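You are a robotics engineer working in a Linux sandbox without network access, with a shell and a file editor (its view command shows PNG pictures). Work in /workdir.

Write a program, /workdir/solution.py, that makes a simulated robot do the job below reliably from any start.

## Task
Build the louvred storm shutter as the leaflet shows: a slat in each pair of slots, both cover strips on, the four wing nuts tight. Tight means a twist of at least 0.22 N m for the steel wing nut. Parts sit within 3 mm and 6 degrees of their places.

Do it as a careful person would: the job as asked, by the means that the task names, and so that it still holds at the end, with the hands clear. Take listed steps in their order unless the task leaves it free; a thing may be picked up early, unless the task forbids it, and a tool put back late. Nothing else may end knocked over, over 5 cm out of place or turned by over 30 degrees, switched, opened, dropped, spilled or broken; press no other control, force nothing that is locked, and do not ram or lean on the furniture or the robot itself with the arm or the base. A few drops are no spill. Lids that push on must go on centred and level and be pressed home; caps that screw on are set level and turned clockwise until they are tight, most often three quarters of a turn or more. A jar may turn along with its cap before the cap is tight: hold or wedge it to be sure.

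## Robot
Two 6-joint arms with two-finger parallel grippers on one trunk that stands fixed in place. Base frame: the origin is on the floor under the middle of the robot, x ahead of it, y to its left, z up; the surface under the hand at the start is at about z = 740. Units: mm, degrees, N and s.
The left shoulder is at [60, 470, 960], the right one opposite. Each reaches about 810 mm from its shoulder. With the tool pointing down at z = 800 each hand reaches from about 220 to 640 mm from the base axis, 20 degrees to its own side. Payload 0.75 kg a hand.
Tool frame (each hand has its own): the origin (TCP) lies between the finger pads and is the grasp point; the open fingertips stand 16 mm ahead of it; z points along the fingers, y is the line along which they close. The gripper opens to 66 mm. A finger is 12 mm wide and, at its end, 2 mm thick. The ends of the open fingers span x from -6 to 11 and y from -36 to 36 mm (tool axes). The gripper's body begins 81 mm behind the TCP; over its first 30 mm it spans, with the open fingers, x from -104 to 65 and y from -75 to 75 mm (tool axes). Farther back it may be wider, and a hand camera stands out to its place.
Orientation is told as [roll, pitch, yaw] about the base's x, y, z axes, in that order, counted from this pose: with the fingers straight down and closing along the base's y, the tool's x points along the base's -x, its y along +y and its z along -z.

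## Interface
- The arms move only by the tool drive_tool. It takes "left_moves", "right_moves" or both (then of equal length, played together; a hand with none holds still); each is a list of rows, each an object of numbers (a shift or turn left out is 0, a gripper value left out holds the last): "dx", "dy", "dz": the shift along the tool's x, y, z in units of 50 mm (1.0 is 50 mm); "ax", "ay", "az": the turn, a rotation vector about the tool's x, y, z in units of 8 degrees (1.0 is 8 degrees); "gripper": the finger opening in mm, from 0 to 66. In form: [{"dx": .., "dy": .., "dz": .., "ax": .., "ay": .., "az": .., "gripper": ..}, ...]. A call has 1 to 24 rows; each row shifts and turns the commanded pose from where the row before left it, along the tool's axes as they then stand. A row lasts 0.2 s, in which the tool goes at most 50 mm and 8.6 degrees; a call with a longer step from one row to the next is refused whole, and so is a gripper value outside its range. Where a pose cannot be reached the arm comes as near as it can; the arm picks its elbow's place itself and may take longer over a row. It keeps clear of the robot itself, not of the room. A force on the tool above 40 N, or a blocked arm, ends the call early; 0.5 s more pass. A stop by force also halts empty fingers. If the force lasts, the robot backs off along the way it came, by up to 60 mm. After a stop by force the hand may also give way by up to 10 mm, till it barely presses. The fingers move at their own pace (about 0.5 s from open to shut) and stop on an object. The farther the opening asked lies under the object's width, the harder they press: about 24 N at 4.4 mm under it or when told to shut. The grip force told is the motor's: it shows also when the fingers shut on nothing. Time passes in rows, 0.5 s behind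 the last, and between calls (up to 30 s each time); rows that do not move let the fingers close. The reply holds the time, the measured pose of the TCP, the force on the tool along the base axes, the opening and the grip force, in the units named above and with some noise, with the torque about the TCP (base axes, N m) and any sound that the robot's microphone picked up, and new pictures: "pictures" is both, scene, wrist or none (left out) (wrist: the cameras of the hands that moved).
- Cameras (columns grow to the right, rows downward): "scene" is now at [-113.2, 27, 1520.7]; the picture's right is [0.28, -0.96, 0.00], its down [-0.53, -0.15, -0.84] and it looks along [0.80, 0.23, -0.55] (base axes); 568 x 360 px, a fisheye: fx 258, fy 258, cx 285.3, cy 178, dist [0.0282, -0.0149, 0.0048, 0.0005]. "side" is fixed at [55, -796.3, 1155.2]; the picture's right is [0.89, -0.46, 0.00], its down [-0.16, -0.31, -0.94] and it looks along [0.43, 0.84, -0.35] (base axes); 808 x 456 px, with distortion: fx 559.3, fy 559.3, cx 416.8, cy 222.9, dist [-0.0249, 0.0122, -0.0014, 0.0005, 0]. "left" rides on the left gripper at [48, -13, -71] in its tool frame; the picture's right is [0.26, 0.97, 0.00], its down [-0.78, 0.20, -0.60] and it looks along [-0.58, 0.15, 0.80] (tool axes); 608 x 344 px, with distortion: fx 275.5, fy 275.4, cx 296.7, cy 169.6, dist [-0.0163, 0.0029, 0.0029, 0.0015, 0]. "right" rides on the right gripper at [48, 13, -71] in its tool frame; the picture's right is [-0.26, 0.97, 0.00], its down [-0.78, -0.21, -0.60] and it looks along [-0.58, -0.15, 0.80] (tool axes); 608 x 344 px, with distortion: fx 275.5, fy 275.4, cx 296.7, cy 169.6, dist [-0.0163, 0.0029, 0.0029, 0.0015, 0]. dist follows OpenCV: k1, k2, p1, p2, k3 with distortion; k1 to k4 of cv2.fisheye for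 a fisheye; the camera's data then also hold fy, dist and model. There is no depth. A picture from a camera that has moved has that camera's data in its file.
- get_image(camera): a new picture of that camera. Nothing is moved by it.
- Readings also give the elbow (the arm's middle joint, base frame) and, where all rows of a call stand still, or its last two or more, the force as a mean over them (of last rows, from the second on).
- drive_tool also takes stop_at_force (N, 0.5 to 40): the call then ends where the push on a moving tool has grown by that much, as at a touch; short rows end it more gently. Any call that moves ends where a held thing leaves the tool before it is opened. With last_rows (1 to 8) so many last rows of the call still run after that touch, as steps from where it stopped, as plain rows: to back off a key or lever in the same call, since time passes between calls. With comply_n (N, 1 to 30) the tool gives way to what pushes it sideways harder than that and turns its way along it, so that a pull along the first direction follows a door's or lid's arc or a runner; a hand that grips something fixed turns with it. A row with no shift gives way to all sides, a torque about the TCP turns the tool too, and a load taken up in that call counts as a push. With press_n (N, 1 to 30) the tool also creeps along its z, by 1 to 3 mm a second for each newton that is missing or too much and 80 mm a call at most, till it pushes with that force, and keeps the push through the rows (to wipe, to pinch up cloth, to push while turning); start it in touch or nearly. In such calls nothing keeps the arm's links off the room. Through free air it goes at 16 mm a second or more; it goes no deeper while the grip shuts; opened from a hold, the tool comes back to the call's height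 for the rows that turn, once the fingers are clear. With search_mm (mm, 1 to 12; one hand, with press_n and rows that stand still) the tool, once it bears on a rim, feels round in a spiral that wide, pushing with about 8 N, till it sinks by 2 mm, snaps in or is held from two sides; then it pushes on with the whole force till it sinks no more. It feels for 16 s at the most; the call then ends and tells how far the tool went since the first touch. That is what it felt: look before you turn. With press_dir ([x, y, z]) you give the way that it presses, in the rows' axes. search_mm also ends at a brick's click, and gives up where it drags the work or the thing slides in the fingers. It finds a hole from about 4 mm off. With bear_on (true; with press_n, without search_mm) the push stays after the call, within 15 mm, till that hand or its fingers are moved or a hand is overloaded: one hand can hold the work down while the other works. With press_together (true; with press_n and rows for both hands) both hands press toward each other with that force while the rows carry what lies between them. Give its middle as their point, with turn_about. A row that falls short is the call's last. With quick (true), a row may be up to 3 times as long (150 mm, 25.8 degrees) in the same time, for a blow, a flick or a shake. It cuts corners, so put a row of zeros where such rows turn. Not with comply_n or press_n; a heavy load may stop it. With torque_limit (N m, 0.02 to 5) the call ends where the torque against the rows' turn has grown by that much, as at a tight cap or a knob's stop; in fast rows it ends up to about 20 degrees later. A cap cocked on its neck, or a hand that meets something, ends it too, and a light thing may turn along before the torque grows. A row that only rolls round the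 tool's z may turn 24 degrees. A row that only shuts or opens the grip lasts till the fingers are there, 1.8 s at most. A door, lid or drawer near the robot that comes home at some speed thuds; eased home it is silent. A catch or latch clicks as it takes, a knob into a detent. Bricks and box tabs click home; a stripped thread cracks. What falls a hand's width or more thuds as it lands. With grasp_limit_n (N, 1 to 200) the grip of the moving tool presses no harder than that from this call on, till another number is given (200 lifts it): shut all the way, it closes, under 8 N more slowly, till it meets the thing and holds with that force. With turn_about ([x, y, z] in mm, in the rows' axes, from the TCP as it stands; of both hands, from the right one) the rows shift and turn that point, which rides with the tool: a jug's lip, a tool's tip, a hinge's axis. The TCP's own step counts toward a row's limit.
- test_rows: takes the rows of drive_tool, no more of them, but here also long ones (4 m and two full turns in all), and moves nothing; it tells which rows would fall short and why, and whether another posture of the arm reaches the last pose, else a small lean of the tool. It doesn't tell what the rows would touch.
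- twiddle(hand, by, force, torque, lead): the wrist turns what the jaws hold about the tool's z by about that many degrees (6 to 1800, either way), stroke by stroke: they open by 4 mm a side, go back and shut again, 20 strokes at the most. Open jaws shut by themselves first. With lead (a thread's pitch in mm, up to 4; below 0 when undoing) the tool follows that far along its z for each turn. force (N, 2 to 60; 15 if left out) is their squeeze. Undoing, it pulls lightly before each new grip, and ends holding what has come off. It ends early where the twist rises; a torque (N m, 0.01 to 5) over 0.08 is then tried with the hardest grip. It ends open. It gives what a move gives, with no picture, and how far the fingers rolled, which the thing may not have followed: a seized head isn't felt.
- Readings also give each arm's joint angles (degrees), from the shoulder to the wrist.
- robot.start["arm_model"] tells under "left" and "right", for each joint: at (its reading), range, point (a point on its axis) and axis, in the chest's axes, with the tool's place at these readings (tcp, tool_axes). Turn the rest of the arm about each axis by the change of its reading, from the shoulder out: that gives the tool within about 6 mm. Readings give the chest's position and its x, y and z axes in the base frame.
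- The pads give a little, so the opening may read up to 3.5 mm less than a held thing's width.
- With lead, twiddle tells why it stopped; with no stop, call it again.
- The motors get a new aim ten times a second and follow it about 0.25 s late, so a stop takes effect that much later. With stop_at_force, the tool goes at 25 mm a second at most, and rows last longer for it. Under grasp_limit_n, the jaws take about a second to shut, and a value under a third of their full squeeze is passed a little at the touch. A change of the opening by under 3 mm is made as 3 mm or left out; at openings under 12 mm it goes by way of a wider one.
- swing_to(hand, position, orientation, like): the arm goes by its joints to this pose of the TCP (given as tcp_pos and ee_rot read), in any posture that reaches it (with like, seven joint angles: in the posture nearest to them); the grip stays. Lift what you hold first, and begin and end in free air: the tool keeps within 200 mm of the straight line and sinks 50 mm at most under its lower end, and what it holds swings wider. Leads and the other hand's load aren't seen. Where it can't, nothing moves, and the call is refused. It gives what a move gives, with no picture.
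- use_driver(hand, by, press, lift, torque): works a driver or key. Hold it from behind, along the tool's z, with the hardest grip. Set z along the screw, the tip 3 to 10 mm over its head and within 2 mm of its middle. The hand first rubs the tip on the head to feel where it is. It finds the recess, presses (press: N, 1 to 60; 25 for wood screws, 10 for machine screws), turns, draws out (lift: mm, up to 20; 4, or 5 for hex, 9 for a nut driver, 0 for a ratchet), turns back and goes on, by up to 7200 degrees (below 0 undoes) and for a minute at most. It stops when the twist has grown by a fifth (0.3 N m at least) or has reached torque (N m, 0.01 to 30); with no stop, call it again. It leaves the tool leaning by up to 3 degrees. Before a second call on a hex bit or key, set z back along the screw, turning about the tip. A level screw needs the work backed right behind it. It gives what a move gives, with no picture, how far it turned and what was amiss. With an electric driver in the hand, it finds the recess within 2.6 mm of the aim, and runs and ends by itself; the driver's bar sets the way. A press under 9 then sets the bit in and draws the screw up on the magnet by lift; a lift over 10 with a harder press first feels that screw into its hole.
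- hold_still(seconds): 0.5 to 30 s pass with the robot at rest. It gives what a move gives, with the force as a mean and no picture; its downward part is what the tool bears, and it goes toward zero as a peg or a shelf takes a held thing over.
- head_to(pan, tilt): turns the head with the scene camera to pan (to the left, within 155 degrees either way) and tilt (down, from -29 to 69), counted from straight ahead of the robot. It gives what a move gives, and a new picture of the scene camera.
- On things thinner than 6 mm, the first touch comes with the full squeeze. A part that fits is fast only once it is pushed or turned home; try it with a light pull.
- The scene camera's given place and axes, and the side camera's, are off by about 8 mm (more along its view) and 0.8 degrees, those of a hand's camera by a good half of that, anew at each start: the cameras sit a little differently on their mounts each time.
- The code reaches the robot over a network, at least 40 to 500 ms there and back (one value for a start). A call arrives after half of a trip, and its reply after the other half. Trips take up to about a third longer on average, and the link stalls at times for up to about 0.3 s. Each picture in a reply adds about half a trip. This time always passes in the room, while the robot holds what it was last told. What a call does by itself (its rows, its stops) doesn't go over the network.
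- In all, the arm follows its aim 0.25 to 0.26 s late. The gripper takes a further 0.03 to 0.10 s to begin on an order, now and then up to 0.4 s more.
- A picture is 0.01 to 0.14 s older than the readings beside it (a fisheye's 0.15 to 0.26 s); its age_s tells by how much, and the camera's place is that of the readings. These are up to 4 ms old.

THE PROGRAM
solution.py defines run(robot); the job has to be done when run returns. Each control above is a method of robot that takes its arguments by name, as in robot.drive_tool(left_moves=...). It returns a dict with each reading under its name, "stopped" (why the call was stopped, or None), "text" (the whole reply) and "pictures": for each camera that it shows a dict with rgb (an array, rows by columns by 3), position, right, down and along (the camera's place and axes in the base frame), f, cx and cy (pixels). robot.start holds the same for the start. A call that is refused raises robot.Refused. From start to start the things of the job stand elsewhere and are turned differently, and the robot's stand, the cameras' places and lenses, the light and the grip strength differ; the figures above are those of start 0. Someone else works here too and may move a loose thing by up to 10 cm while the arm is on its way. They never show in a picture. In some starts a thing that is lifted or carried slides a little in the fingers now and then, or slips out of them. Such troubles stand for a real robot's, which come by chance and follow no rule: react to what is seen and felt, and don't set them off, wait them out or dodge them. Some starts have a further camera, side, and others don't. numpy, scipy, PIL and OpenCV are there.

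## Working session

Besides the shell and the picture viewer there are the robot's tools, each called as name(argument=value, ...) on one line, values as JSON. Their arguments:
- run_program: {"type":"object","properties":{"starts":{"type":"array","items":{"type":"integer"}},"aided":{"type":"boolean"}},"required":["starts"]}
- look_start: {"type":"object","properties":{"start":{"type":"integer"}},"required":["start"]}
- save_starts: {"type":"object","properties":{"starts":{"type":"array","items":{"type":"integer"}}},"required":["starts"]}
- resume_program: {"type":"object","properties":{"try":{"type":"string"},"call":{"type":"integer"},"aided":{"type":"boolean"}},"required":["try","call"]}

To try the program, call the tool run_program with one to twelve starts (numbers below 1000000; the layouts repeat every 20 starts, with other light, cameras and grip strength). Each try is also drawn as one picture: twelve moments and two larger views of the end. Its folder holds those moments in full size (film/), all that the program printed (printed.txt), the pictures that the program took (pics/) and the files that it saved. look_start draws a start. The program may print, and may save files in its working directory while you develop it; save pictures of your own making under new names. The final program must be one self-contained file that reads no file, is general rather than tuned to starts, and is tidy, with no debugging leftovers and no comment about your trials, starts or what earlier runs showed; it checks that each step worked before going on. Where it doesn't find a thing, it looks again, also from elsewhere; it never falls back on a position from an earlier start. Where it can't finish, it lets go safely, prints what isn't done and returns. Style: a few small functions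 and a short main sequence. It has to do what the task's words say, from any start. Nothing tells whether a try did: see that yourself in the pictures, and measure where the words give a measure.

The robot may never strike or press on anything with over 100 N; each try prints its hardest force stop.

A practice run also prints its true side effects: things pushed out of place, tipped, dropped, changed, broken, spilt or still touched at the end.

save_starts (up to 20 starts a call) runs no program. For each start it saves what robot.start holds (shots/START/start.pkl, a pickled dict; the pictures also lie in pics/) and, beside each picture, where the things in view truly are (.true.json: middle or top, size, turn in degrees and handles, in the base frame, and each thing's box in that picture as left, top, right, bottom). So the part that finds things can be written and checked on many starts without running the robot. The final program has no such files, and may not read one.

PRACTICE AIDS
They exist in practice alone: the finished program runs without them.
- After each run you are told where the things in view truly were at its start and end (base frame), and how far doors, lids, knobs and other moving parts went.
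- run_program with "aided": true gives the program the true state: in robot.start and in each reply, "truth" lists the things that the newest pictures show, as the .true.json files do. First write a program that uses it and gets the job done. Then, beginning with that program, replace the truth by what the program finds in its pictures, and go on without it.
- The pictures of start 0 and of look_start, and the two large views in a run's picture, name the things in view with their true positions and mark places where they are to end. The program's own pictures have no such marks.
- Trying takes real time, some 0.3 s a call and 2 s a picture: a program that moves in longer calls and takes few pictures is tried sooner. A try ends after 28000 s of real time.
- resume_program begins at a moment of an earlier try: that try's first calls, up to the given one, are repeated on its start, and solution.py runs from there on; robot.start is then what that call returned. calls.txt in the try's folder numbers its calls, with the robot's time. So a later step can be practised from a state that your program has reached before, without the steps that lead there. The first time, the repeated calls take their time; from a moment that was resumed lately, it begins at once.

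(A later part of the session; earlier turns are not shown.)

```bash
cd /workdir; ls runs | tail -14; for d in runs/034*; do echo "== $d $(tail -1 $d/printed.txt | cut -c1-100)"; grep -E "FAILED|DROP|SHORT|STOP drive_tool [^t]" $d/log.txt | cut -c1-150 | head -14; done; df -h . | tail -1
```

```text
032_start2
033_start2
034_start20
034_start22
034_start26
034_start27
034_start32
034_start33
034_start34
034_start35
034_start36
034_start37
034_start38
034_start39
== runs/034_start20 The shutter is built.
[752] STOP drive_tool stopped in row 6 (right hand): the held thing left the tool; the commanded pose is now the measured one
[752] DROP cover strip right [ -22.42 -251.88  117.31]
[752] FAILED fit_strip 108 the cover strip has slipped out of the fingers
[921] STOP drive_tool stopped in row 4 (right hand): the held thing left the tool; the commanded pose is now the measured one
[921] DROP cover strip right [ -36.74 -320.06   85.66]
[921] FAILED fit_strip -108 the cover strip has slipped out of the fingers
[1210] FAILED fit_nut (108, 120) the wing nut does not catch its thread
[1284] STOP drive_tool stopped in row 20 (left hand): the arm was blocked; the commanded pose is now the measured one
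[1284] SHORT left e arm was blocked; the commanded pose is now the measured one
[1284] FAILED fit_nut (108, 120) the left arm is stopped: stopped in row 20 (left hand): the arm was blocked; the commanded pose is now the measured o
[1390] STOP drive_tool stopped in row 7 (left hand): the torque grew by the amount asked; the commanded pose is now the measured one
[1653] STOP drive_tool stopped in row 3 (right hand): the torque grew by the amount asked; the commanded pose is now the measured one
[1750] STOP drive_tool stopped in row 6 (right hand): the torque grew by the amount asked; the commanded pose is now the measured one
[1927] STOP drive_tool stopped in row 3 (left hand): the torque grew by the amount asked; the commanded pose is now the measured one
== runs/034_start22 The right hand is not clear: the right arm finds no free way.
[1220] STOP drive_tool stopped in row 8 (left hand): the torque grew by the amount asked; the commanded pose is now the measured one
[1265] STOP drive_tool stopped in row 8 (left hand): the torque grew by the amount asked; the commanded pose is now the measured one
[1309] STOP drive_tool stopped in row 4 (left hand): the torque grew by the amount asked; the commanded pose is now the measured one
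[1439] STOP drive_tool stopped in row 3 (right hand): the held thing left the tool; the commanded pose is now the measured one
[1457] STOP drive_tool stopped in row 3 (right hand): the torque grew by the amount asked; the commanded pose is now the measured one
[1486] STOP drive_tool stopped in row 3 (right hand): the held thing left the tool; the commanded pose is now the measured one
[1517] STOP drive_tool stopped in row 3 (right hand): the torque grew by the amount asked; the commanded pose is now the measured one
[1565] STOP drive_tool stopped in row 11 (right hand): the torque grew by the amount asked; the commanded pose is now the measured one
[1640] STOP drive_tool stopped in row 10 (right hand): the torque grew by the amount asked; the commanded pose is now the measured one
[1680] STOP drive_tool stopped in row 1 (right hand): the held thing left the tool; the commanded pose is now the measured one
[1681] STOP drive_tool stopped in row 1 (right hand): the force on the tool passed its limit at 41 N (the readings are from after the stop); the comma
[1681] SHORT right m after the stop); the commanded pose is now the measured one
[1681] FAILED fit_nut (108, -120) the right arm is stopped: stopped in row 1 (right hand): the force on the tool passed its limit at 41 N (the reading
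[1766] STOP drive_tool stopped in row 4 (right hand): the torque grew by the amount asked; the commanded pose is now the measured one
== runs/034_start26 Stopped, because the fingers miss the wing nut. Not done: wing nut 4.
[1068] STOP drive_tool stopped in row 9 (left hand): the torque grew by the amount asked; the commanded pose is now the measured one
[1108] STOP drive_tool stopped in row 2 (left hand): the torque grew by the amount asked; the commanded pose is now the measured one
[1131] STOP drive_tool stopped in row 3 (left hand): the torque grew by the amount asked; the commanded pose is now the measured one
[1155] STOP drive_tool stopped in row 3 (left hand): the torque grew by the amount asked; the commanded pose is now the measured one
[1320] STOP drive_tool stopped in row 3 (right hand): the held thing left the tool; the commanded pose is now the measured one
[1330] STOP drive_tool stopped in row 12 (right hand): the arm was blocked; the commanded pose is now the measured one
[1330] SHORT right e arm was blocked; the commanded pose is now the measured one
[1330] FAILED fit_nut (108, -120) the right arm is stopped: stopped in row 12 (right hand): the arm was blocked; the commanded pose is now the measure
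[1412] STOP drive_tool stopped in row 4 (right hand): the torque grew by the amount asked; the commanded pose is now the measured one
[1503] STOP drive_tool stopped in row 24 (left hand): the held thing left the tool; the commanded pose is now the measured one
[1568] STOP drive_tool stopped in row 13 (left hand): the torque grew by the amount asked; the commanded pose is now the measured one
[1622] FAILED fit_nut (-108, -120) the fingers miss the wing nut
[1699] FAILED fit_nut (-108, -120) the fingers miss the wing nut
[1763] FAILED fit_nut (-108, -120) no wing nut is within reach
== runs/034_start27 The shutter is built.
[1020] STOP drive_tool stopped in row 15 (left hand): the held thing left the tool; the commanded pose is now the measured one
[1083] STOP drive_tool stopped in row 2 (left hand): the torque grew by the amount asked; the commanded pose is now the measured one
[1184] STOP drive_tool stopped in row 2 (right hand): the held thing left the tool; the commanded pose is now the measured one
[1343] STOP drive_tool stopped in row 3 (left hand): the held thing left the tool; the commanded pose is now the measured one
[1415] STOP drive_tool stopped in row 4 (left hand): the torque grew by the amount asked; the commanded pose is now the measured one
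[1548] STOP drive_tool stopped in row 2 (right hand): the held thing left the tool; the commanded pose is now the measured one
[1565] STOP drive_tool stopped in row 12 (right hand): the torque grew by the amount asked; the commanded pose is now the measured one
[1611] STOP drive_tool stopped in row 1 (right hand): the held thing left the tool; the commanded pose is now the measured one
[1620] STOP drive_tool stopped in row 2 (right hand): the torque grew by the amount asked; the commanded pose is now the measured one
[1669] STOP drive_tool stopped in row 2 (right hand): the torque grew by the amount asked; the commanded pose is now the measured one
[1717] STOP drive_tool stopped in row 2 (right hand): the torque grew by the amount asked; the commanded pose is now the measured one
== runs/034_start32 The left hand is not clear: the left arm finds no free way.
[1018] STOP drive_tool stopped in row 7 (left hand): the held thing left the tool; the commanded pose is now the measured one
[1026] STOP drive_tool stopped in row 3 (left hand): the torque grew by the amount asked; the commanded pose is now the measured one
[1048] STOP drive_tool stopped in row 9 (left hand): the torque grew by the amount asked; the commanded pose is now the measured one
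[1144] STOP drive_tool stopped in row 7 (left hand): the held thing left the tool; the commanded pose is now the measured one
[1206] STOP drive_tool stopped in row 5 (left hand): the held thing left the tool; the commanded pose is now the measured one
[1214] STOP drive_tool stopped in row 3 (left hand): the held thing left the tool; the commanded pose is now the measured one
[1217] STOP drive_tool stopped in row 3 (left hand): the held thing left the tool; the commanded pose is now the measured one
[1250] FAILED fit_nut (108, 120) the left arm finds no free way
[1251] FAILED fit_nut (108, 120) the left arm finds no free way
[1252] FAILED fit_nut (108, 120) the left arm finds no free way
[1253] FAILED fit_nut (108, 120) the left arm finds no free way
[1253] FAILED fit_nut (108, 120) the left arm finds no free way
[1253] FAILED fit_nut (108, 120) the left arm finds no free way
== runs/034_start33 Stopped, because the fingers miss the wing nut. Not done: wing nut 4.
[1041] STOP drive_tool stopped in row 10 (left hand): the torque grew by the amount asked; the commanded pose is now the measured one
[1190] STOP drive_tool stopped in row 4 (right hand): the held thing left the tool; the commanded pose is now the measured one
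[1201] STOP drive_tool stopped in row 14 (right hand): the arm was blocked; the commanded pose is now the measured one
[1201] SHORT right e arm was blocked; the commanded pose is now the measured one
[1201] FAILED fit_nut (108, -120) the right arm is stopped: stopped in row 14 (right hand): the arm was blocked; the commanded pose is now the measure
[1289] STOP drive_tool stopped in row 4 (right hand): the torque grew by the amount asked; the commanded pose is now the measured one
[1336] SHORT left : [150.1, 203.0, 1079.0]
[1336] FAILED fit_nut (-108, 120) the left arm is stopped: it cannot go on
[1509] STOP drive_tool stopped in row 4 (left hand): the torque grew by the amount asked; the commanded pose is now the measured one
[1546] FAILED fit_nut (-108, -120) the fingers miss the wing nut
[1625] FAILED fit_nut (-108, -120) the fingers miss the wing nut
[1700] FAILED fit_nut (-108, -120) the fingers miss the wing nut
[1773] FAILED fit_nut (-108, -120) the fingers miss the wing nut
[1849] FAILED fit_nut (-108, -120) the fingers miss the wing nut
== runs/034_start34 Stopped, because no wing nut is within reach. Not done: wing nut 3, wing nut 4.
[1049] STOP drive_tool stopped in row 13 (left hand): the torque grew by the amount asked; the commanded pose is now the measured one
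[1094] STOP drive_tool stopped in row 1 (left hand): the force on the tool passed its limit at 40 N (the readings are from after the stop); the comman
[1094] SHORT left m after the stop); the commanded pose is now the measured one
[1094] FAILED fit_nut (108, 120) the left arm is stopped: stopped in row 1 (left hand): the force on the tool passed its limit at 40 N (the readings a
[1173] STOP drive_tool stopped in row 2 (left hand): the torque grew by the amount asked; the commanded pose is now the measured one
[1214] STOP drive_tool stopped in row 1 (left hand): the force on the tool passed its limit at 40 N (the readings are from after the stop); the comman
[1214] SHORT left m after the stop); the commanded pose is now the measured one
[1214] FAILED fit_nut (108, 120) the left arm is stopped: stopped in row 1 (left hand): the force on the tool passed its limit at 40 N (the readings a
[1296] STOP drive_tool stopped in row 2 (left hand): the torque grew by the amount asked; the commanded pose is now the measured one
[1352] STOP drive_tool stopped in row 5 (right hand): the held thing left the tool; the commanded pose is now the measured one
[1352] DROP wing nut right [ -60.29 -470.99   99.82]
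[1352] FAILED fit_nut (108, -120) the wing nut has slipped out of the fingers
[1468] STOP drive_tool stopped in row 3 (right hand): the held thing left the tool; the commanded pose is now the measured one
[1468] DROP wing nut right [-22.35 -64.63 187.59]
== runs/034_start35 The shutter is built.
[381] FAILED fit_slat 54 the slat does not enter its slots
[694] FAILED fit_slat -126 no slat is within reach
[1089] STOP drive_tool stopped in row 13 (left hand): the torque grew by the amount asked; the commanded pose is now the measured one
[1138] STOP drive_tool stopped in row 16 (left hand): the arm was blocked; the commanded pose is now the measured one
[1138] SHORT left e arm was blocked; the commanded pose is now the measured one
[1138] FAILED fit_nut (108, 120) the left arm is stopped: stopped in row 16 (left hand): the arm was blocked; the commanded pose is now the measured o
[1139] SHORT left : [251.9, 274.9, 1096.0]
[1139] FAILED fit_nut (108, 120) the left arm is stopped: it cannot go on
[1239] STOP drive_tool stopped in row 11 (left hand): the torque grew by the amount asked; the commanded pose is now the measured one
[1391] STOP drive_tool stopped in row 7 (right hand): the torque grew by the amount asked; the commanded pose is now the measured one
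[1482] STOP drive_tool stopped in row 4 (left hand): the torque grew by the amount asked; the commanded pose is now the measured one
[1509] STOP drive_tool stopped in row 3 (left hand): the held thing left the tool; the commanded pose is now the measured one
[1558] STOP drive_tool stopped in row 3 (left hand): the held thing left the tool; the commanded pose is now the measured one
[1615] STOP drive_tool stopped in row 7 (left hand): the torque grew by the amount asked; the commanded pose is now the measured one
== runs/034_start36 The shutter is built.
[1087] FAILED fit_nut (108, 120) the wing nut does not catch its thread
[1204] STOP drive_tool stopped in row 3 (left hand): the held thing left the tool; the commanded pose is now the measured one
[1239] STOP drive_tool stopped in row 4 (left hand): the torque grew by the amount asked; the commanded pose is now the measured one
[1340] STOP drive_tool stopped in row 3 (right hand): the held thing left the tool; the commanded pose is now the measured one
[1348] STOP drive_tool stopped in row 11 (right hand): the arm was blocked; the commanded pose is now the measured one
[1348] SHORT right e arm was blocked; the commanded pose is now the measured one
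[1348] FAILED fit_nut (108, -120) the right arm is stopped: stopped in row 11 (right hand): the arm was blocked; the commanded pose is now the measure
[1349] SHORT right [274.8, -331.2, 1127.2]
[1349] FAILED fit_nut (108, -120) the right arm is stopped: it cannot go on
[1436] STOP drive_tool stopped in row 3 (right hand): the held thing left the tool; the commanded pose is now the measured one
[1444] STOP drive_tool stopped in row 11 (right hand): the arm was blocked; the commanded pose is now the measured one
[1444] SHORT right e arm was blocked; the commanded pose is now the measured one
[1444] FAILED fit_nut (108, -120) the right arm is stopped: stopped in row 11 (right hand): the arm was blocked; the commanded pose is now the measure
[1551] STOP drive_tool stopped in row 2 (right hand): the torque grew by the amount asked; the commanded pose is now the measured one
== runs/034_start37 Stopped, because there is no place to lay the wing nut for another grip. Not done: wing nut 3, wing 
[825] FAILED fit_nut (108, 120) the wing nut is no longer where it was
[1028] STOP drive_tool stopped in row 6 (left hand): the torque grew by the amount asked; the commanded pose is now the measured one
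[1124] STOP drive_tool stopped in row 3 (right hand): the held thing left the tool; the commanded pose is now the measured one
[1160] STOP drive_tool stopped in row 2 (right hand): the held thing left the tool; the commanded pose is now the measured one
[1188] STOP drive_tool stopped in row 6 (right hand): the held thing left the tool; the commanded pose is now the measured one
[1206] STOP drive_tool stopped in row 8 (right hand): the torque grew by the amount asked; the commanded pose is now the measured one
[1252] STOP drive_tool stopped in row 14 (right hand): the torque grew by the amount asked; the commanded pose is now the measured one
[1379] STOP drive_tool stopped in row 12 (left hand): the force on the tool passed its limit at 40 N (the readings are from after the stop); the comma
[1379] SHORT left m after the stop); the commanded pose is now the measured one
[1379] FAILED fit_nut (-108, 120) the left arm is stopped: stopped in row 12 (left hand): the force on the tool passed its limit at 40 N (the readings
[1396] FAILED fit_nut (-108, 120) there is no place to lay the wing nut for another grip
[1396] FAILED fit_nut (-108, 120) there is no place to lay the wing nut for another grip
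[1396] FAILED fit_nut (-108, 120) there is no place to lay the wing nut for another grip
[1396] FAILED fit_nut (-108, 120) there is no place to lay the wing nut for another grip
== runs/034_start38 Stopped, because there is no place to lay the wing nut for another grip. Not done: wing nut 2, wing 
[949] STOP drive_tool stopped in row 2 (left hand): the held thing left the tool; the commanded pose is now the measured one
[962] STOP drive_tool stopped in row 22 (left hand): the arm was blocked; the commanded pose is now the measured one
[962] SHORT left e arm was blocked; the commanded pose is now the measured one
[962] FAILED fit_nut (108, 120) the left arm is stopped: stopped in row 22 (left hand): the arm was blocked; the commanded pose is now the measured on
[1084] STOP drive_tool stopped in row 3 (left hand): the torque grew by the amount asked; the commanded pose is now the measured one
[1252] FAILED fit_nut (108, -120) the wing nut is not on its stud
[1416] FAILED fit_nut (108, -120) the wing nut does not catch its thread
[1440] FAILED fit_nut (108, -120) there is no place to lay the wing nut for another grip
[1440] FAILED fit_nut (108, -120) there is no place to lay the wing nut for another grip
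[1440] FAILED fit_nut (108, -120) there is no place to lay the wing nut for another grip
[1440] FAILED fit_nut (108, -120) there is no place to lay the wing nut for another grip
== runs/034_start39 Stopped, because no cover strip is within reach. Not done: cover strip 2, wing nut 1, wing nut 2, wi
[297] FAILED fit_slat 90 the slat does not enter its slots
[658] FAILED fit_slat -54 the slat does not enter its slots
[1026] FAILED fit_strip -108 the cover strip does not go onto its studs
[1107] FAILED fit_strip -108 the cover strip does not sit in its place
[1171] FAILED fit_strip -108 no cover strip is within reach
[1234] FAILED fit_strip -108 no cover strip is within reach
[1297] FAILED fit_strip -108 no cover strip is within reach
[1360] FAILED fit_strip -108 no cover strip is within reach
/dev/vda        252G  9.8G   72G  13% /
```

View /workdir/start0/pics/000_scene.png

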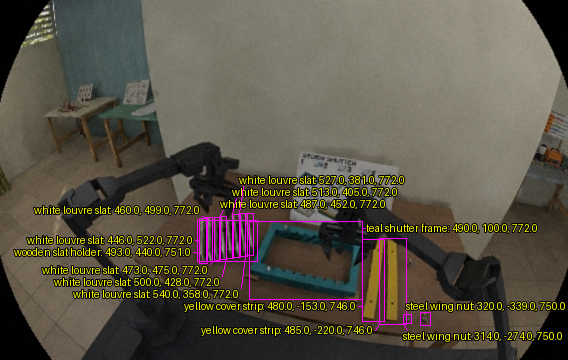

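```bash
cd /workdir; for s in 22 34 27; do echo == $s; grep -E "wing |  tw|on stud|grip wing" runs/034_start$s/log.txt | grep -v -E "last look|hold |FAILED" | cut -c1-150 | sed -n 1,60p; done
```

```text
== 22
[889] grip wing nut right [-0.62  0.61 -0.93 -0.06 -0.24  0.3 ] 2.3 32.9 [ 1.2  0.5 -0.1]
[919] grip wing nut left [ 0.31 -0.1  -0.49 -0.16  0.27  0.13] 2.3 33.2 [ 0.9 -1.3  0. ]
[968] grip wing nut left [-0.29 -0.69 -0.11 -0.03 -0.17  0.09] 2.3 33.1 [ 0.8 -0.6  0.9]
[1012] on stud [ -0.65   0.53  -0.3   -0.57   0.39 179.4 ] 62.2 139.31 167 0.94 0.94
[1024]   swing 15 [-0.01  0.05 -1.21 -0.65 -0.41  0.24] 15.6 15.2 32.3 0.03 [ 0.5 -2.1 -0.6]
[1032]   swing 15 [-1.22  0.18 -0.18 -0.16 -0.24  0.62] 33.9 33.5 32.3 0.03 [-4.2  1.2  1.2]
[1037]   swing 15 [-1.26  0.75  0.01 -0.21 -0.24  0.27] 15.2 15.2 32.9 0.07 [-6.2  2.9  1.9]
[1043]   swing 15 [-2.95  0.69 -1.39 -0.35 -0.43  0.34] 15.2 15.2 33.1 0.02 [-7.   3.6  2.6]
[1050]   swing 15 [ 0.39  0.27 -0.1  -0.17 -0.14  0.4 ] 33.9 33.9 32.4 0.1 [-4.2  1.3 -0.2]
[1056]   swing 15 [-0.97  0.91  0.3  -0.12  0.06  0.13] 15.6 15.2 33.1 0.04 [-4.8  2.1  2.7]
[1062]   swing 15 [ 0.38  0.06 -0.22 -0.16  0.06  0.4 ] 15.6 15.2 33.4 0.04 [-4.5  0.9  0.5]
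[1068]   swing 15 [ 0.37  0.8   0.41 -0.38  0.17  0.47] 33.9 33.5 32.0 0.03 [-5.2  1.8  1. ]
[1073]   swing 15 [ 0.48  1.02  0.04  0.   -0.26 -0.02] 15.6 15.2 32.1 0.09 [-5.1  1.7 -1.1]
[1078]   swing 15 [-0.95  0.76 -0.3  -0.22 -0.24  0.05] 15.2 15.2 33.5 0.04 [-4.5  2.4  2. ]
[1083]   swing 15 [-0.36  0.48  0.4  -0.28 -0.13  0.19] 33.9 33.9 32.8 0.04 [-3.6  0.4 -0.1]
[1088]   swing 15 [-1.14  0.37 -0.8  -0.45 -0.43  0.04] 15.2 15.2 33.3 0.12 [-4.   1.5  1.9]
[1095]   swing 15 [-0.42  0.55 -0.41 -0.29 -0.24  0.19] 15.6 15.2 33.5 0.05 [-6.4  3.4  1.3]
[1099]   swing 15 [-0.91  0.85  0.1  -0.32 -0.23  0.05] 34.3 33.9 32.2 0.03 [-3.4  1.8  1. ]
[1106]   swing 15 [ 0.39  0.19 -0.09 -0.09  0.25  0.05] 15.6 15.2 31.8 0.04 [-4.9  2.6  2.1]
[1111]   swing 15 [-0.39  0.18  0.5  -0.46  0.18  0.19] 15.2 15.2 33.0 0.07 [-2.6  1.6 -0.2]
[1116]   swing 15 [ 0.39  0.8   0.24 -0.48 -0.02  0.18] 34.3 33.9 32.1 0.09 [-4.3  0.9  0.4]
[1124]   swing 15 [-1.3   0.96 -0.34 -0.33 -0.14 -0.16] 15.2 15.2 33.2 0.08 [-3.2  1.5  3.9]
[1129]   swing 15 [ 0.29 -0.01  0.23 -0.47  0.08  0.18] 15.2 15.2 32.6 0.04 [-1.3  0.3  0.9]
[1134]   swing 15 [-0.08  0.08  0.86 -0.37 -0.03  0.18] 34.3 33.9 33.1 0.03 [-3.4  1.   2.9]
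[1139]   swing 15 [-0.15  0.37  0.53 -0.46  0.08  0.4 ] 15.2 15.2 33.0 0.06 [-3.6  1.2  3.5]
[1145]   swing 15 [0.31 0.3  0.82 0.01 0.05 0.26] 15.2 15.2 32.8 -0.01 [-4.5  3.5  6.9]
[1151]   swing 15 [ 0.21  0.23  0.97 -0.2   0.06  0.05] 34.7 33.9 33.1 0.07 [-3.3  1.1  3.1]
[1157]   swing 15 [ 0.29  0.16  0.66 -0.47  0.08  0.18] 15.2 15.2 33.0 0.05 [-6.3  3.1  4.5]
[1163]   swing 15 [ 0.66  0.34  0.34 -0.24 -0.24  0.04] 15.2 15.2 33.3 0.06 [-5.2  2.7  3.1]
[1168]   swing 15 [-0.29  0.15  0.83 -0.57 -0.11  0.39] 34.3 34.3 32.0 0.02 [-0.7 -0.3  2.1]
[1173]   swing 15 [-0.88  0.12  1.   -0.59 -0.21  0.18] 14.8 14.4 32.8 0.05 [ 0.7 -2.4  1.9]
[1179]   swing 15 [ 0.68  0.41 -0.21 -0.46 -0.02  0.11] 15.2 15.2 33.2 0.04 [-2.8  1.2  3.6]
[1184]   swing 15 [-0.55  0.07  1.13 -0.74 -0.1  -0.17] 35.5 33.5 27.3 0.05 [ 2.  -2.5 -0.2]
[1189]   swing 15 [ 0.63  0.17 -0.14 -0.53 -0.13 -0.46] 15.2 14.8 32.3 0.02 [-3.  -0.2  2.2]
[1195]   swing 15 [ 1.    0.57 -0.39 -0.43  0.07 -0.18] 15.2 15.2 33.2 0.01 [-4.4  3.4  3.3]
[1199]   swing 15 [-0.82  0.23  1.32 -0.33 -0.23 -0.16] 35.5 33.9 27.9 0.02 [-1.  -0.3  0.6]
[1204]   swing 15 [ 0.3   0.92 -0.11 -0.49 -0.23 -0.31] 15.2 14.8 33.0 0.02 [-3.8  1.6  1.8]
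[1209]   swing 15 [-0.14  0.88 -0.7  -0.36 -0.34 -0.17] 14.8 14.4 32.6 0.08 [-4.   2.4  2. ]
[1214]   swing 15 [ 0.35  0.53 -0.16 -0.48 -0.23 -0.1 ] 35.5 35.1 32.6 0.09 [-2.   0.8  0.4]
[1220]   swing 13 [-0.41  0.98  0.78 -0.89  0.04 -1.01] 14.8 14.0 33.1 -0.07 [-0.2  1.6  3.8]
[1231] on stud [-0.89 -0.92 -6.86  0.37 -0.18  6.56] 55.34 145.88 148 0.84 0.89
[1231] wing left 9 [ 13.72   0.     6.32  64.51  -0.   168.04] 3.5 13.15
[1244] grip wing nut left [ 2.74  0.31  0.78 -0.02  0.34 -0.19] 2.3 33.2 [-1.5  1.7 -1.2]
[1245]   tw [ 2.38 -0.03  0.8  -0.42  0.34 -0.11] 2.3 32.5 0.1 0.14 [-6.3  2.9  0.9]
[1246]   tw [ 2.07 -0.58  0.9  -0.15  0.59 -0.09] 2.3 32.6 0.25 0.28 [-9.6  6.2  1.6]
[1247]   tw [ 1.83 -1.25  1.11 -0.11  0.55  0.15] 2.7 32.6 0.22 0.28 [-10.3   5.4   2.8]
[1248]   tw [ 1.95 -1.54  0.92  0.2   0.79  0.26] 3.1 33.4 0.2 0.27 [-11.    6.2   2.7]
[1249]   tw [ 1.9  -2.24  0.99  0.04  0.66  0.22] 3.5 33.1 0.24 0.34 [-12.7   5.8   5. ]
[1250]   tw [ 1.94 -3.07  1.32  0.27  0.81  0.26] 3.9 33.5 0.22 0.32 [-13.8   7.3   4.9]
[1251]   tw [ 2.03 -3.45  1.65  0.87  0.63  0.31] 4.3 32.6 0.24 0.36 [-15.2   8.1   5.1]
[1252]   tw [ 1.47 -3.98  1.8   0.89  1.2   0.22] 4.3 32.9 0.17 0.33 [-18.6   9.9   6.2]
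[1253]   tw [ 1.56 -4.54  1.83  1.15  1.15  0.37] 4.7 33.6 0.22 0.41 [-18.9   8.9   7.2]
[1265]   swing 12 [-2.85  0.96  0.44  0.52 -0.36  0.84] 15.2 13.3 32.6 0.02 [-0.9  0.5  3.6]
[1276] on stud [-1.01 -0.46 -0.74  0.38 -0.54 -0.82] 54.6 145.05 163 0.9 0.94
[1276] wing left 9 [ 13.72   0.     6.32  64.51  -0.   168.04] 3.5 13.21
[1289] grip wing nut left [-0.17 -0.5  -0.38 -0.03 -0.29  0.17] 2.3 33.2 [-0.2 -0.1  0.1]
[1290]   tw [ 0.22  0.12 -0.43 -0.17  0.29 -0.19] 2.7 33.5 0.2 0.22 [-6.9  4.3  2.1]
[1291]   tw [ 0.15 -0.63 -0.26 -0.05  0.04 -0.4 ] 2.7 33.2 0.29 0.34 [-6.4  2.5  2.8]
[1292]   tw [ 0.63 -1.47 -0.01 -0.12  0.11 -0.16] 3.1 33.0 0.3 0.35 [-7.7  3.6  2.8]
[1293]   tw [ 0.5  -1.9  -0.14  0.27 -0.06 -0.05] 3.5 32.5 0.28 0.33 [-6.9  3.1  2.6]
== 34
[895] grip wing nut right [-0.57  0.22  0.05  0.19  0.22 -0.14] 2.4 30.6 [0.3 0.2 0.8]
[928] grip wing nut left [-0.42 -0.14 -0.51 -0.22  0.12  0.19] 2.4 30.8 [ 2. -1.  1.]
[976] on stud [ -0.26  -0.43  -0.21  -0.17   0.4  179.68] 62.29 149.88 164 0.92 0.93
[985]   swing 36 [-1.87 -0.63  1.25 -0.06 -0.04 -0.36] 32.3 15.3 31.0 0.08 [-4.2  0.   2. ]
[991]   swing 36 [-1.1   0.84  0.79 -0.25 -0.34 -0.37] 16.0 15.3 30.9 0.1 [-5.2  0.7  0.1]
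[998]   swing 36 [-1.3  -0.36  0.71 -0.2  -0.14 -0.29] 15.6 15.3 31.0 0.07 [-3.1 -1.   0.4]
[1006]   swing 36 [-1.34 -0.35  0.61 -0.46 -0.14 -0.37] 15.6 15.3 31.1 0.06 [-2.2 -1.4 -0.7]
[1012]   swing 36 [-1.09 -0.43  0.31 -0.32 -0.04 -0.45] 15.3 15.3 31.4 0.06 [-3.7  0.6  0.7]
[1016]   swing 36 [-0.47  0.18  0.1  -0.47 -0.14 -0.53] 15.6 15.3 31.1 0.1 [-3.3  1.1  0.2]
[1020]   swing 36 [ 2.46  1.06 -1.79 -0.19  0.06 -0.69] 15.6 15.3 30.7 0.1 [-5.5  1.6  0. ]
[1025]   swing 36 [-0.35  0.36  0.25 -0.18 -0.14 -0.12] 15.6 15.3 31.2 0.08 [-4.3  1.5  0.3]
[1029]   swing 36 [ 0.38 -0.12 -0.77 -0.86 -0.14 -0.37] 15.6 15.3 30.7 0.07 [-2.7  1.5  0.6]
[1033]   swing 36 [-1.46 -0.39  0.95 -0.6  -0.33 -0.29] 15.3 15.3 30.9 0.09 [-3.5  0.   0.9]
[1037]   swing 36 [-0.46  0.93 -1.54 -0.8  -0.34 -0.29] 15.3 15.0 25.9 0.1 [-3.8  0.7  0.7]
[1044]   swing 36 [ 1.78  0.72 -1.3  -0.45 -0.14 -0.77] 15.0 15.0 30.9 0.06 [-5.8  2.   1.2]
[1049]   swing 23 [-0.6  -0.18  0.25 -0.45  0.06 -0.18] 15.3 15.0 30.9 -0.1 [-3.2  1.7  6. ]
[1061] on stud [-0.92  0.61 -7.18 -0.43 -0.35  5.56] 55.11 155.43 164 0.95 0.97
[1061] wing left 20 [ 16.18   0.     4.01  21.94  -0.   178.66] 3.5 2.41
[1075] grip wing nut left [ 1.03  0.71 -0.64 -0.36  0.21  0.26] 2.4 30.8 [ 1.2 -1.   0.3]
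[1076]   tw [ 0.7  -1.52 -0.89 -0.08  0.31 -0.43] 2.7 31.0 0.15 0.15 [-7.7  3.   1. ]
[1077]   tw [ 0.51 -2.13 -0.86 -0.01  0.39 -0.33] 2.7 31.6 0.24 0.24 [-6.8  3.   2.1]
[1078]   tw [-0.04 -2.8  -0.54  0.17  0.48 -0.14] 3.1 31.1 0.27 0.28 [-10.7   4.    3.1]
[1079]   tw [-0.16 -3.4  -0.43  0.32  0.28 -0.14] 3.4 30.4 0.24 0.28 [-2.5 -1.3  3.7]
[1080]   tw [-0.24 -4.09 -0.42  0.25  0.37  0.25] 3.7 31.3 0.27 0.3 [-8.5  2.2  0.9]
[1081]   tw [-0.45 -4.69 -0.49  0.45  0.28  0.05] 4.1 30.7 0.3 0.34 [-9.3  1.8  1.9]
[1082]   tw [-0.64 -5.32 -0.42  0.46  0.68  0.35] 4.4 31.4 0.27 0.32 [-9.8  2.1  1.4]
[1083]   tw [-0.9  -5.84 -0.26  0.45  0.59  0.55] 4.8 31.1 0.28 0.34 [-13.8   3.7   4.4]
[1084]   tw [-0.93 -6.17 -0.15  0.67  0.6   0.45] 5.1 30.7 0.28 0.34 [-14.3   4.4   4. ]
[1085]   tw [-1.23 -6.69 -0.06  0.96  0.82  0.65] 5.4 30.6 0.27 0.34 [-17.2   5.8   6.4]
[1086]   tw [-1.45 -7.15  0.02  1.23  0.95  0.74] 5.4 31.1 0.26 0.35 [-17.4   4.6   6.3]
[1087]   tw [-1.86 -7.5   0.16  1.6   1.37  0.84] 5.8 31.4 0.22 0.32 [-21.4   7.2   7.8]
[1088]   tw [-2.28 -7.93  0.37  1.81  1.2   0.65] 6.1 31.6 0.21 0.32 [-24.1   8.4  10. ]
[1089]   tw [-2.47 -8.45  0.42  1.74  0.92  0.95] 6.5 31.2 0.29 0.4 [-23.    8.3   7.7]
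[1090]   tw [-2.69 -8.99  0.51  1.89  1.25  0.95] 6.8 30.6 0.21 0.32 [-22.8   8.5   7.5]
[1091]   tw [-3.24 -9.02  0.9   2.69  1.4   1.15] 7.1 31.2 0.18 0.35 [-28.5   9.5  10.1]
[1092]   tw [-3.61 -9.29  1.13  2.91  1.53  0.96] 7.1 30.7 0.21 0.39 [-32.5  12.7  11.3]
[1093]   tw [-4.13 -9.45  1.19  3.04  1.57  1.26] 7.5 30.7 0.15 0.35 [-33.8  12.6  12.1]
[1165] on stud [-1.19  1.02 -0.47 -0.5  -0.46 -2.62] 54.83 152.81 166 0.98 0.98
[1173]   swing 1 [-1.16 -0.41  0.95 -1.14 -0.73 -1.65] 33.7 33.7 30.8 -0.23 [-3.4  3.8 -2.4]
[1186] on stud [ 0.45  0.67 -0.26 -0.24  0.13 -1.4 ] 55.04 151.41 156 0.9 0.92
[1186] wing left 20 [ 16.18   0.     4.01  21.94  -0.   178.66] 3.5 2.67
[1195] grip wing nut left [ 0.77  0.07  0.01 -0.18  0.3  -0.35] 2.4 31.0 [ 0.6 -0.4  0.7]
[1196]   tw [ 0.15 -1.14  0.01  0.13 -0.01 -0.07] 2.7 30.8 0.25 0.26 [-6.   2.4  1.9]
[1197]   tw [ 0.04 -1.86  0.03 -0.11  0.08 -0.45] 2.7 31.4 0.3 0.34 [-6.9  1.1  1.5]
[1198]   tw [-0.05 -2.45  0.03  0.3  -0.02 -0.17] 3.1 31.4 0.27 0.31 [-4.8  0.1  3.4]
[1199]   tw [-0.39 -2.95  0.31  0.21 -0.03  0.12] 3.7 30.8 0.31 0.34 [-7.8  2.3  2. ]
[1200]   tw [-0.64 -3.7   0.36 -0.02 -0.13  0.23] 4.1 30.9 0.32 0.36 [-4.1 -0.3  0.9]
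[1201]   tw [-0.78 -4.14  0.39  0.27 -0.02  0.03] 4.4 30.9 0.31 0.36 [-7.4  1.3  2.7]
[1202]   tw [-0.9  -4.73  0.52  0.11 -0.11  0.42] 4.8 31.1 0.31 0.36 [-8.1  1.8  3.7]
[1203]   tw [-1.49 -5.14  0.59  0.53  0.4   0.33] 5.1 31.1 0.29 0.36 [-12.1   2.7   5.2]
[1204]   tw [-1.64 -5.55  0.64  0.94  0.33  0.62] 5.4 30.8 0.3 0.37 [-12.8   3.5   4.8]
[1205]   tw [-1.86 -6.05  0.81  1.01  0.55  0.72] 5.8 32.0 0.3 0.39 [-16.9   5.4   6.8]
[1206]   tw [-2.2  -6.57  0.91  1.24  0.57  0.63] 6.1 31.1 0.3 0.4 [-17.5   5.6   7.2]
[1207]   tw [-2.33 -7.08  0.96  1.22  0.49  0.73] 6.5 31.0 0.27 0.39 [-19.1   5.6   8. ]
[1208]   tw [-2.5  -7.6   0.92  1.32  0.52  0.93] 6.8 30.7 0.24 0.37 [-20.2   5.9   7.5]
[1209]   tw [-2.93 -7.93  1.17  1.73  0.95  0.74] 7.1 31.0 0.28 0.43 [-24.5   8.3  10.6]
[1210]   tw [-3.09 -8.26  1.55  2.14  0.89  0.94] 7.5 31.7 0.23 0.4 [-26.3   8.7  10.1]
[1211]   tw [-3.41 -8.62  1.67  2.24  1.13  1.15] 7.5 31.1 0.23 0.42 [-26.9   8.8  10. ]
[1212]   tw [-3.79 -9.    2.02  2.77  1.28  1.44] 7.8 30.5 0.21 0.41 [-29.8  10.8  10.3]
[1213]   tw [-4.03 -9.13  2.23  3.37  1.41  1.16] 8.2 31.5 0.17 0.39 [-31.4  12.1  10.7]
== 27
[878] grip wing nut right [-0.19  0.   -0.65  0.08  0.02 -0.26] 2.2 31.2 [ 0.4 -0.7  0.3]
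[922] on stud [-1.52  0.35 -1.    0.27 -0.71 -0.47] 61.5 39.84 154 0.85 0.92
[929]   swing 27 [-1.93 -1.38  1.62 -0.32  0.21 -0.06] 15.5 15.5 31.4 0.06 [-2.5 -0.2  0.7]
[933]   swing 27 [-1.22 -1.34  1.66 -0.26  0.3   0.03] 33.3 33.3 30.6 0.09 [-1.9 -0.4 -0.6]
[937]   swing 27 [-0.58 -1.07  0.69 -0.36  0.32 -0.2 ] 16.3 15.5 30.3 0.09 [-2.8 -1.   0.7]
[945]   swing 27 [ 0.53 -0.24 -0.3  -0.37  0.41 -0.19] 15.5 15.5 31.1 0.04 [-3.7  1.7 -0.9]
[953]   swing 27 [-1.04 -0.58  1.29  0.05  0.2   0.27] 33.7 33.7 31.5 0.08 [-4.1  2.   0.4]
[957]   swing 27 [-2.17 -0.19 -0.21 -0.35  0.06  0.25] 15.5 15.2 31.1 0.07 [-2.6  0.   0.9]
[961]   swing 27 [-0.04 -0.03 -0.68 -0.02  0.32 -0.03] 15.2 15.2 30.7 0.06 [-4.1  1.8  1. ]
[966]   swing 27 [-1.64 -0.71  0.46 -0.37  0.4   0.04] 34.4 34.0 30.2 0.08 [-3.3  0.9 -1. ]
[970]   swing 27 [-6.72 -1.61 -0.03 -0.19 -0.16  0.62] 15.2 12.2 31.1 0.03 [-3.3  0.6  1.7]
[976]   swing 27 [-0.88 -1.2   1.27  0.14  0.31  0.27] 33.7 33.7 30.9 0.08 [-3.2  0.8 -0.1]
[980]   swing 27 [-1.11 -1.45  0.59 -0.07  0.42  0.05] 15.2 15.2 31.0 0.04 [-4.5  1.   1. ]
[984]   swing 27 [ 0.44 -0.33 -0.1  -0.21  0.49  0.13] 15.2 15.2 30.7 0.06 [-3.1  0.1 -0.1]
[991]   swing 27 [-1.04 -1.38  1.27  0.07  0.18  0.41] 34.4 34.0 30.9 0.08 [-4.3  0.8 -1.3]
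[999]   swing 27 [-5.84 -1.59  1.12  0.29 -0.09  0.48] 14.4 11.8 31.4 0.06 [-3.   0.9  1.3]
[1003]   swing 27 [-1.08 -1.18  1.49  0.07  0.41  0.21] 34.0 34.0 30.5 0.05 [-2.2  0.7  0.2]
[1008]   swing 27 [-10.1   -1.5    0.18  -0.2   -0.38   0.92] 14.4 2.6 31.1 0.05 [-1.4 -2.   2.4]
[1014]   swing 27 [-0.25  0.09  0.57  0.14  0.3   0.28] 15.2 15.2 31.3 0.07 [-3.3  2.3  0.9]
[1020]   swing 27 [-3.14 -1.2   2.31 -1.15  0.06 -1.09] 34.8 13.3 31.0 -0.03 [-0.2 -2.3  0.5]
[1026]   swing 27 [ 0.64  0.25 -0.53 -0.03  0.02 -0.22] 15.2 14.8 31.0 0.06 [-4.3  2.4  0.8]
[1030]   swing 27 [-11.04  -2.08   2.54  -0.84  -0.9    0.53] 35.5 2.6 30.8 0.04 [ 2.4 -6.  -0.8]
[1042] on stud [-0.67  0.92 -5.8  -0.27 -0.17 43.14] 55.7 82.98 162 0.86 0.92
[1042] wing right 16 [-14.43   0.     5.69   0.   -35.    -0.  ] 3.5 10.42
[1056] grip wing nut right [ 0.53  0.48  0.2  -0.12 -0.04  0.13] 2.6 30.4 [4.4 3.1 0.3]
[1057]   tw [ 1.18  0.6   0.02 -0.14  0.28 -0.06] 2.6 30.9 0.1 0.17 [3.5 0.4 0.3]
[1058]   tw [ 1.1   0.3   0.05 -0.53  0.36  0.13] 2.6 31.0 0.12 0.17 [ 2.3 -1.  -0.2]
[1059]   tw [ 1.15  0.33 -0.06 -0.41  0.34  0.04] 2.6 31.2 0.17 0.2 [ 1.4 -0.8  1.6]
[1060]   tw [ 1.55  0.41 -0.08 -0.33  0.24 -0.21] 2.6 31.0 0.17 0.21 [ 1.5 -0.9  0.8]
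[1061]   tw [ 1.62  0.2   0.13 -0.35  0.47 -0.08] 2.6 31.2 0.18 0.2 [-0.8 -3.9  2.4]
[1062]   tw [ 1.47  0.12  0.16 -0.15  0.41 -0.06] 2.6 30.8 0.18 0.21 [ 0.  -3.2  0.7]
[1063]   tw [ 1.68  0.02 -0.27 -0.08  0.36 -0.02] 2.6 30.9 0.2 0.23 [ 0.1 -2.9  2. ]
[1064]   tw [ 1.59 -0.35 -0.16 -0.15  0.61 -0.12] 2.6 30.9 0.18 0.17 [-2.7 -3.7  1.6]
[1065]   tw [ 1.55 -0.32 -0.1  -0.26  0.37  0.18] 2.6 30.3 0.25 0.28 [-0.8 -3.5  2.6]
[1066]   tw [ 1.39 -0.76 -0.02 -0.2   0.66 -0.09] 3.0 30.9 0.27 0.29 [-3.5 -6.7  4.1]
[1067]   tw [ 1.66 -1.26  0.21 -0.29  0.78 -0.27] 3.0 30.8 0.29 0.32 [-3.1 -6.2  3.6]
[1068]   tw [ 1.57 -1.73  0.29 -0.16  0.7  -0.04] 3.0 31.1 0.3 0.32 [-3.7 -5.8  3.6]
[1069]   tw [ 1.16 -2.44  0.21  0.11  0.76  0.11] 3.3 31.6 0.28 0.29 [ -9.2 -11.6   5.3]
[1070]   tw [ 0.92 -3.03  0.43  0.32  0.56  0.33] 4.1 30.8 0.28 0.29 [-11.4 -14.2   6.9]
[1071]   tw [ 0.83 -3.52  0.44  0.71  0.62  0.05] 4.4 31.3 0.28 0.31 [-10.6 -13.7   4.8]
[1072]   tw [ 0.63 -3.91  0.54  0.53  0.78  0.08] 4.4 31.5 0.3 0.36 [ -9.7 -14.2   5.8]
[1083]   swing 1 [ 0.75 -0.2  -0.77 -1.25 -0.36 -1.53] 15.2 15.2 30.9 -0.19 [-1.5  3.8 -0.8]
[1093] on stud [ -0.34   0.16  -0.48   0.42  -0.29 -49.4 ] 55.22 33.58 150 0.84 0.9
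[1093] wing right 9 [ -13.72    0.      6.32   64.51   -0.   -168.04] 3.5 13.36
[1111] grip wing nut right [-0.64 -0.37  0.03  0.02 -0.15 -0.48] 2.6 31.2 [-1.4 -1.6  2.9]
[1112]   tw [-0.52  0.82  0.25 -0.31 -0.18 -0.4 ] 2.6 31.7 0.17 0.25 [-5.2 -6.6  2.9]
[1113]   tw [-0.35  1.46  0.33 -0.39 -0.09 -0.47] 3.0 31.4 0.26 0.36 [-5.2 -7.2  3. ]
[1114]   tw [-0.01  2.33  0.56 -0.58 -0.09 -0.21] 3.3 31.4 0.28 0.42 [-6.3 -9.4  4. ]
[1115]   tw [-0.01  2.94  0.69 -0.52 -0.07 -0.17] 4.1 31.0 0.37 0.52 [-5.7 -9.2  3.5]
[1116]   tw [ 0.08  3.08  0.98 -0.86 -0.22 -0.42] 4.4 30.8 0.3 0.45 [-5.8 -9.2  1.7]
[1131] grip wing nut right [-0.25  0.06 -0.17 -0.09  0.03  0.24] 2.6 31.3 [-0.1 -0.9  3. ]
[1160] on stud [  0.41  -1.12  -1.01   0.88  -1.44 179.91] 61.49 90.43 164 0.94 0.96
[1169]   swing 69 [-1.05 -1.2   1.56  0.39 -0.25 -0.14] 32.6 15.5 31.5 0.1 [ 1.4  0.  -0.1]
[1177]   swing 69 [-1.54 -0.24  0.65  0.39 -0.26 -0.13] 15.9 15.5 30.7 0.06 [ 0.9 -0.3 -0.2]
[1186]   swing 69 [-0.74 -0.46  1.77  0.39 -0.46 -0.32] 15.9 15.5 30.5 0.05 [3.8 0.8 0.1]
[1196]   swing 69 [-0.05 -0.42  1.41  0.18 -0.17 -0.44] 16.3 15.9 31.2 0.08 [3.9 1.4 0. ]
[1202]   swing 69 [-1.21 -0.59  1.86  0.29 -0.55 -0.23] 15.5 15.5 31.4 0.11 [ 0.6 -0.4 -0.5]
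[1211]   swing 69 [ 0.99 -0.09 -1.77 -0.11  0.04 -0.25] 15.9 15.9 31.0 0.07 [ 2.9  1.  -1.6]
[1218]   swing 69 [-1.28  0.09 -1.26  0.29 -0.36 -0.22] 15.2 14.8 30.7 0.06 [ 0.5 -0.9  0.4]
[1228]   swing 69 [ 1.3  -0.12  0.13 -0.11  0.05 -0.26] 15.9 15.5 30.9 0.07 [ 1.5 -0.6  0.3]
```

```bash
cd /workdir; ls -t *.py | head -12; for f in $(ls -t t*.py | head -5); do echo "#### $f"; cat $f; done
```

```text
t48.py
t47.py
t46.py
solution.py
final.py
drv_all.py
build.py
t45.py
dev.py
t44.py
t43.py
t34.py
#### t48.py
from ana import *
run='runs/034_start33'
b=bench_at(run,'presurvey3'); a=b.right
for call in (1545,1624,1699):
    T=a.pose_at(q_at(run,call,'r'))
    for p in b.built[-3:]:
        if norm(p.pose[:2,3]-(108,-120))<1:
            for pt in ((18,0,19),(-18,0,19),(0,0,12)): print(call,apply(inv(T),apply(b.frame@p.pose,pt)))
    pts=apply(T,finger_points(13)); 
    print('gap',[ (p.kind.name,gap(pts,[(b.frame@p.pose,p.kind.boxes)]).round(1)) for p in b.built[-5:]], heading(b.built[-2].pose[:2,0]))
#### t47.py
from ana import *
for run,pat,stud in (('runs/034_start37','139*',(-108,120)),('runs/034_start38','14[34]*',(108,-120))):
    name,v,P,b=shots(run,pat)[-1]
    arm=next(a for a in b.arms if a.load)
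    print(name,arm.name,'held',untwist(inv(arm.held)@inv(FINGERTIP)), present_hold(arm)[0][1].cost)
    good=list(ways(b,nut_paths(stud),all_options(b.arms,NUT)))
    r=relays(b,NUT,good); print(len(good),len(r),len(list(ways(b,r,present_hold(arm),1.5))))
    g=present_hold(arm)[0][1]
    for p in r[:6]:
        t=p.poses[-1]@g.pose; print(round(arm.slack(t),1), apply(t,finger_points(12))[:,2].min().round(1), b.suits(arm,t,g.opening))
#### t46.py
from ana import *
from truth import truth
import time
def sweep_views(run,b,upto):
    pc=pics_by_call(run); calls=[k for k in sorted(pc) if k<=upto][-18:]
    vs=[]
    for k in calls:
        v=view_of(run,b,pc[k]); arm=b.left if 'left' in pc[k] else b.right
        v.covered&=cv2.dilate(v.outline([(v.pose@inv(arm.mount),finger_boxes(66))]),np.ones((17,17))); vs.append(v)
    return vs
if __name__=='__main__':
  for st in map(int,sys.argv[1:]):
    run=f'runs/024_start{st}'; n,b=dev.restore(f'{run}/surveyed.pkl'); dev.relink(b)
    vs=sweep_views(run,b,n); b.loose=[p for p in b.loose if p.kind is not NUT]; t=time.time()
    parts=b.detect(vs,NUT); T=[p for n_,p,y in truth(st) if 'nut' in n_]
    print(st,len(T),[round(min(norm(p.pose[:2,3]-x[:2]) for x in T),1) for p in parts],f'{time.time()-t:.0f}s',flush=True)
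#### t45.py
import dev,glob,pickle
c=dev.load(); from core import *
for f in ['9/sk0742_66','9/sk0745_67','9/sk0759_68','10/sk0640_54','10/sk0644_55','10/sk0659_56']:
    lens,pose,Ps,b=pickle.load(open(f'runs/024_start{f}.pkl','rb')); dev.relink(b)
    part=b.built[-1]; arm=b.nearer_arm(part.pose); v=View(lens,pose)
    v.covered &= cv2.dilate(v.outline([(arm.pose, finger_boxes(arm.opening)), *arm.other.shape()]), np.ones((17, 17)))
    fit=SLAT.fit([v],b.frame@part.pose,(0.3, 0.3, 3, 0.3, 1, 0.1),(6,4,2.5,2),b.screens(arm,part))
    print(f,untwist(inv(b.frame@part.pose)@fit.pose),fit.hits,fit.overall)
#### t44.py
import sys,dev

from t30 import *
for st in map(int,sys.argv[1:]):
    b=bench2(st)[0]; b.loose=[]
    b.built=[Part(STRIP,shift(x,0,FRAME_TOP)@turn(90*Z)) for x in (108,-108)]+[Part(SLAT,shift(0,s,23.3)@turn(45*X)) for s in SLOTS]
    for stud in STUDS[:2]:
        out={}
        for yaw in range(0,180,10):
            nut=Part(NUT,shift(*stud,STRIP_TOP)@turn(yaw*Z))
            opts=[(a,g) for a,g in all_options(b.arms,NUT) if g.hold is g.pose or np.allclose(g.hold,g.pose)]
            w=next(ways(b,[Path([nut.pose],0,nut)],opts,1.5),None)
            out[yaw]='--' if w is None else f'{w.arm.name[0]}{w.grip.cost:.0f}'
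        print(st,stud,' '.join(f'{v:>3}' for v in out.values()))
```

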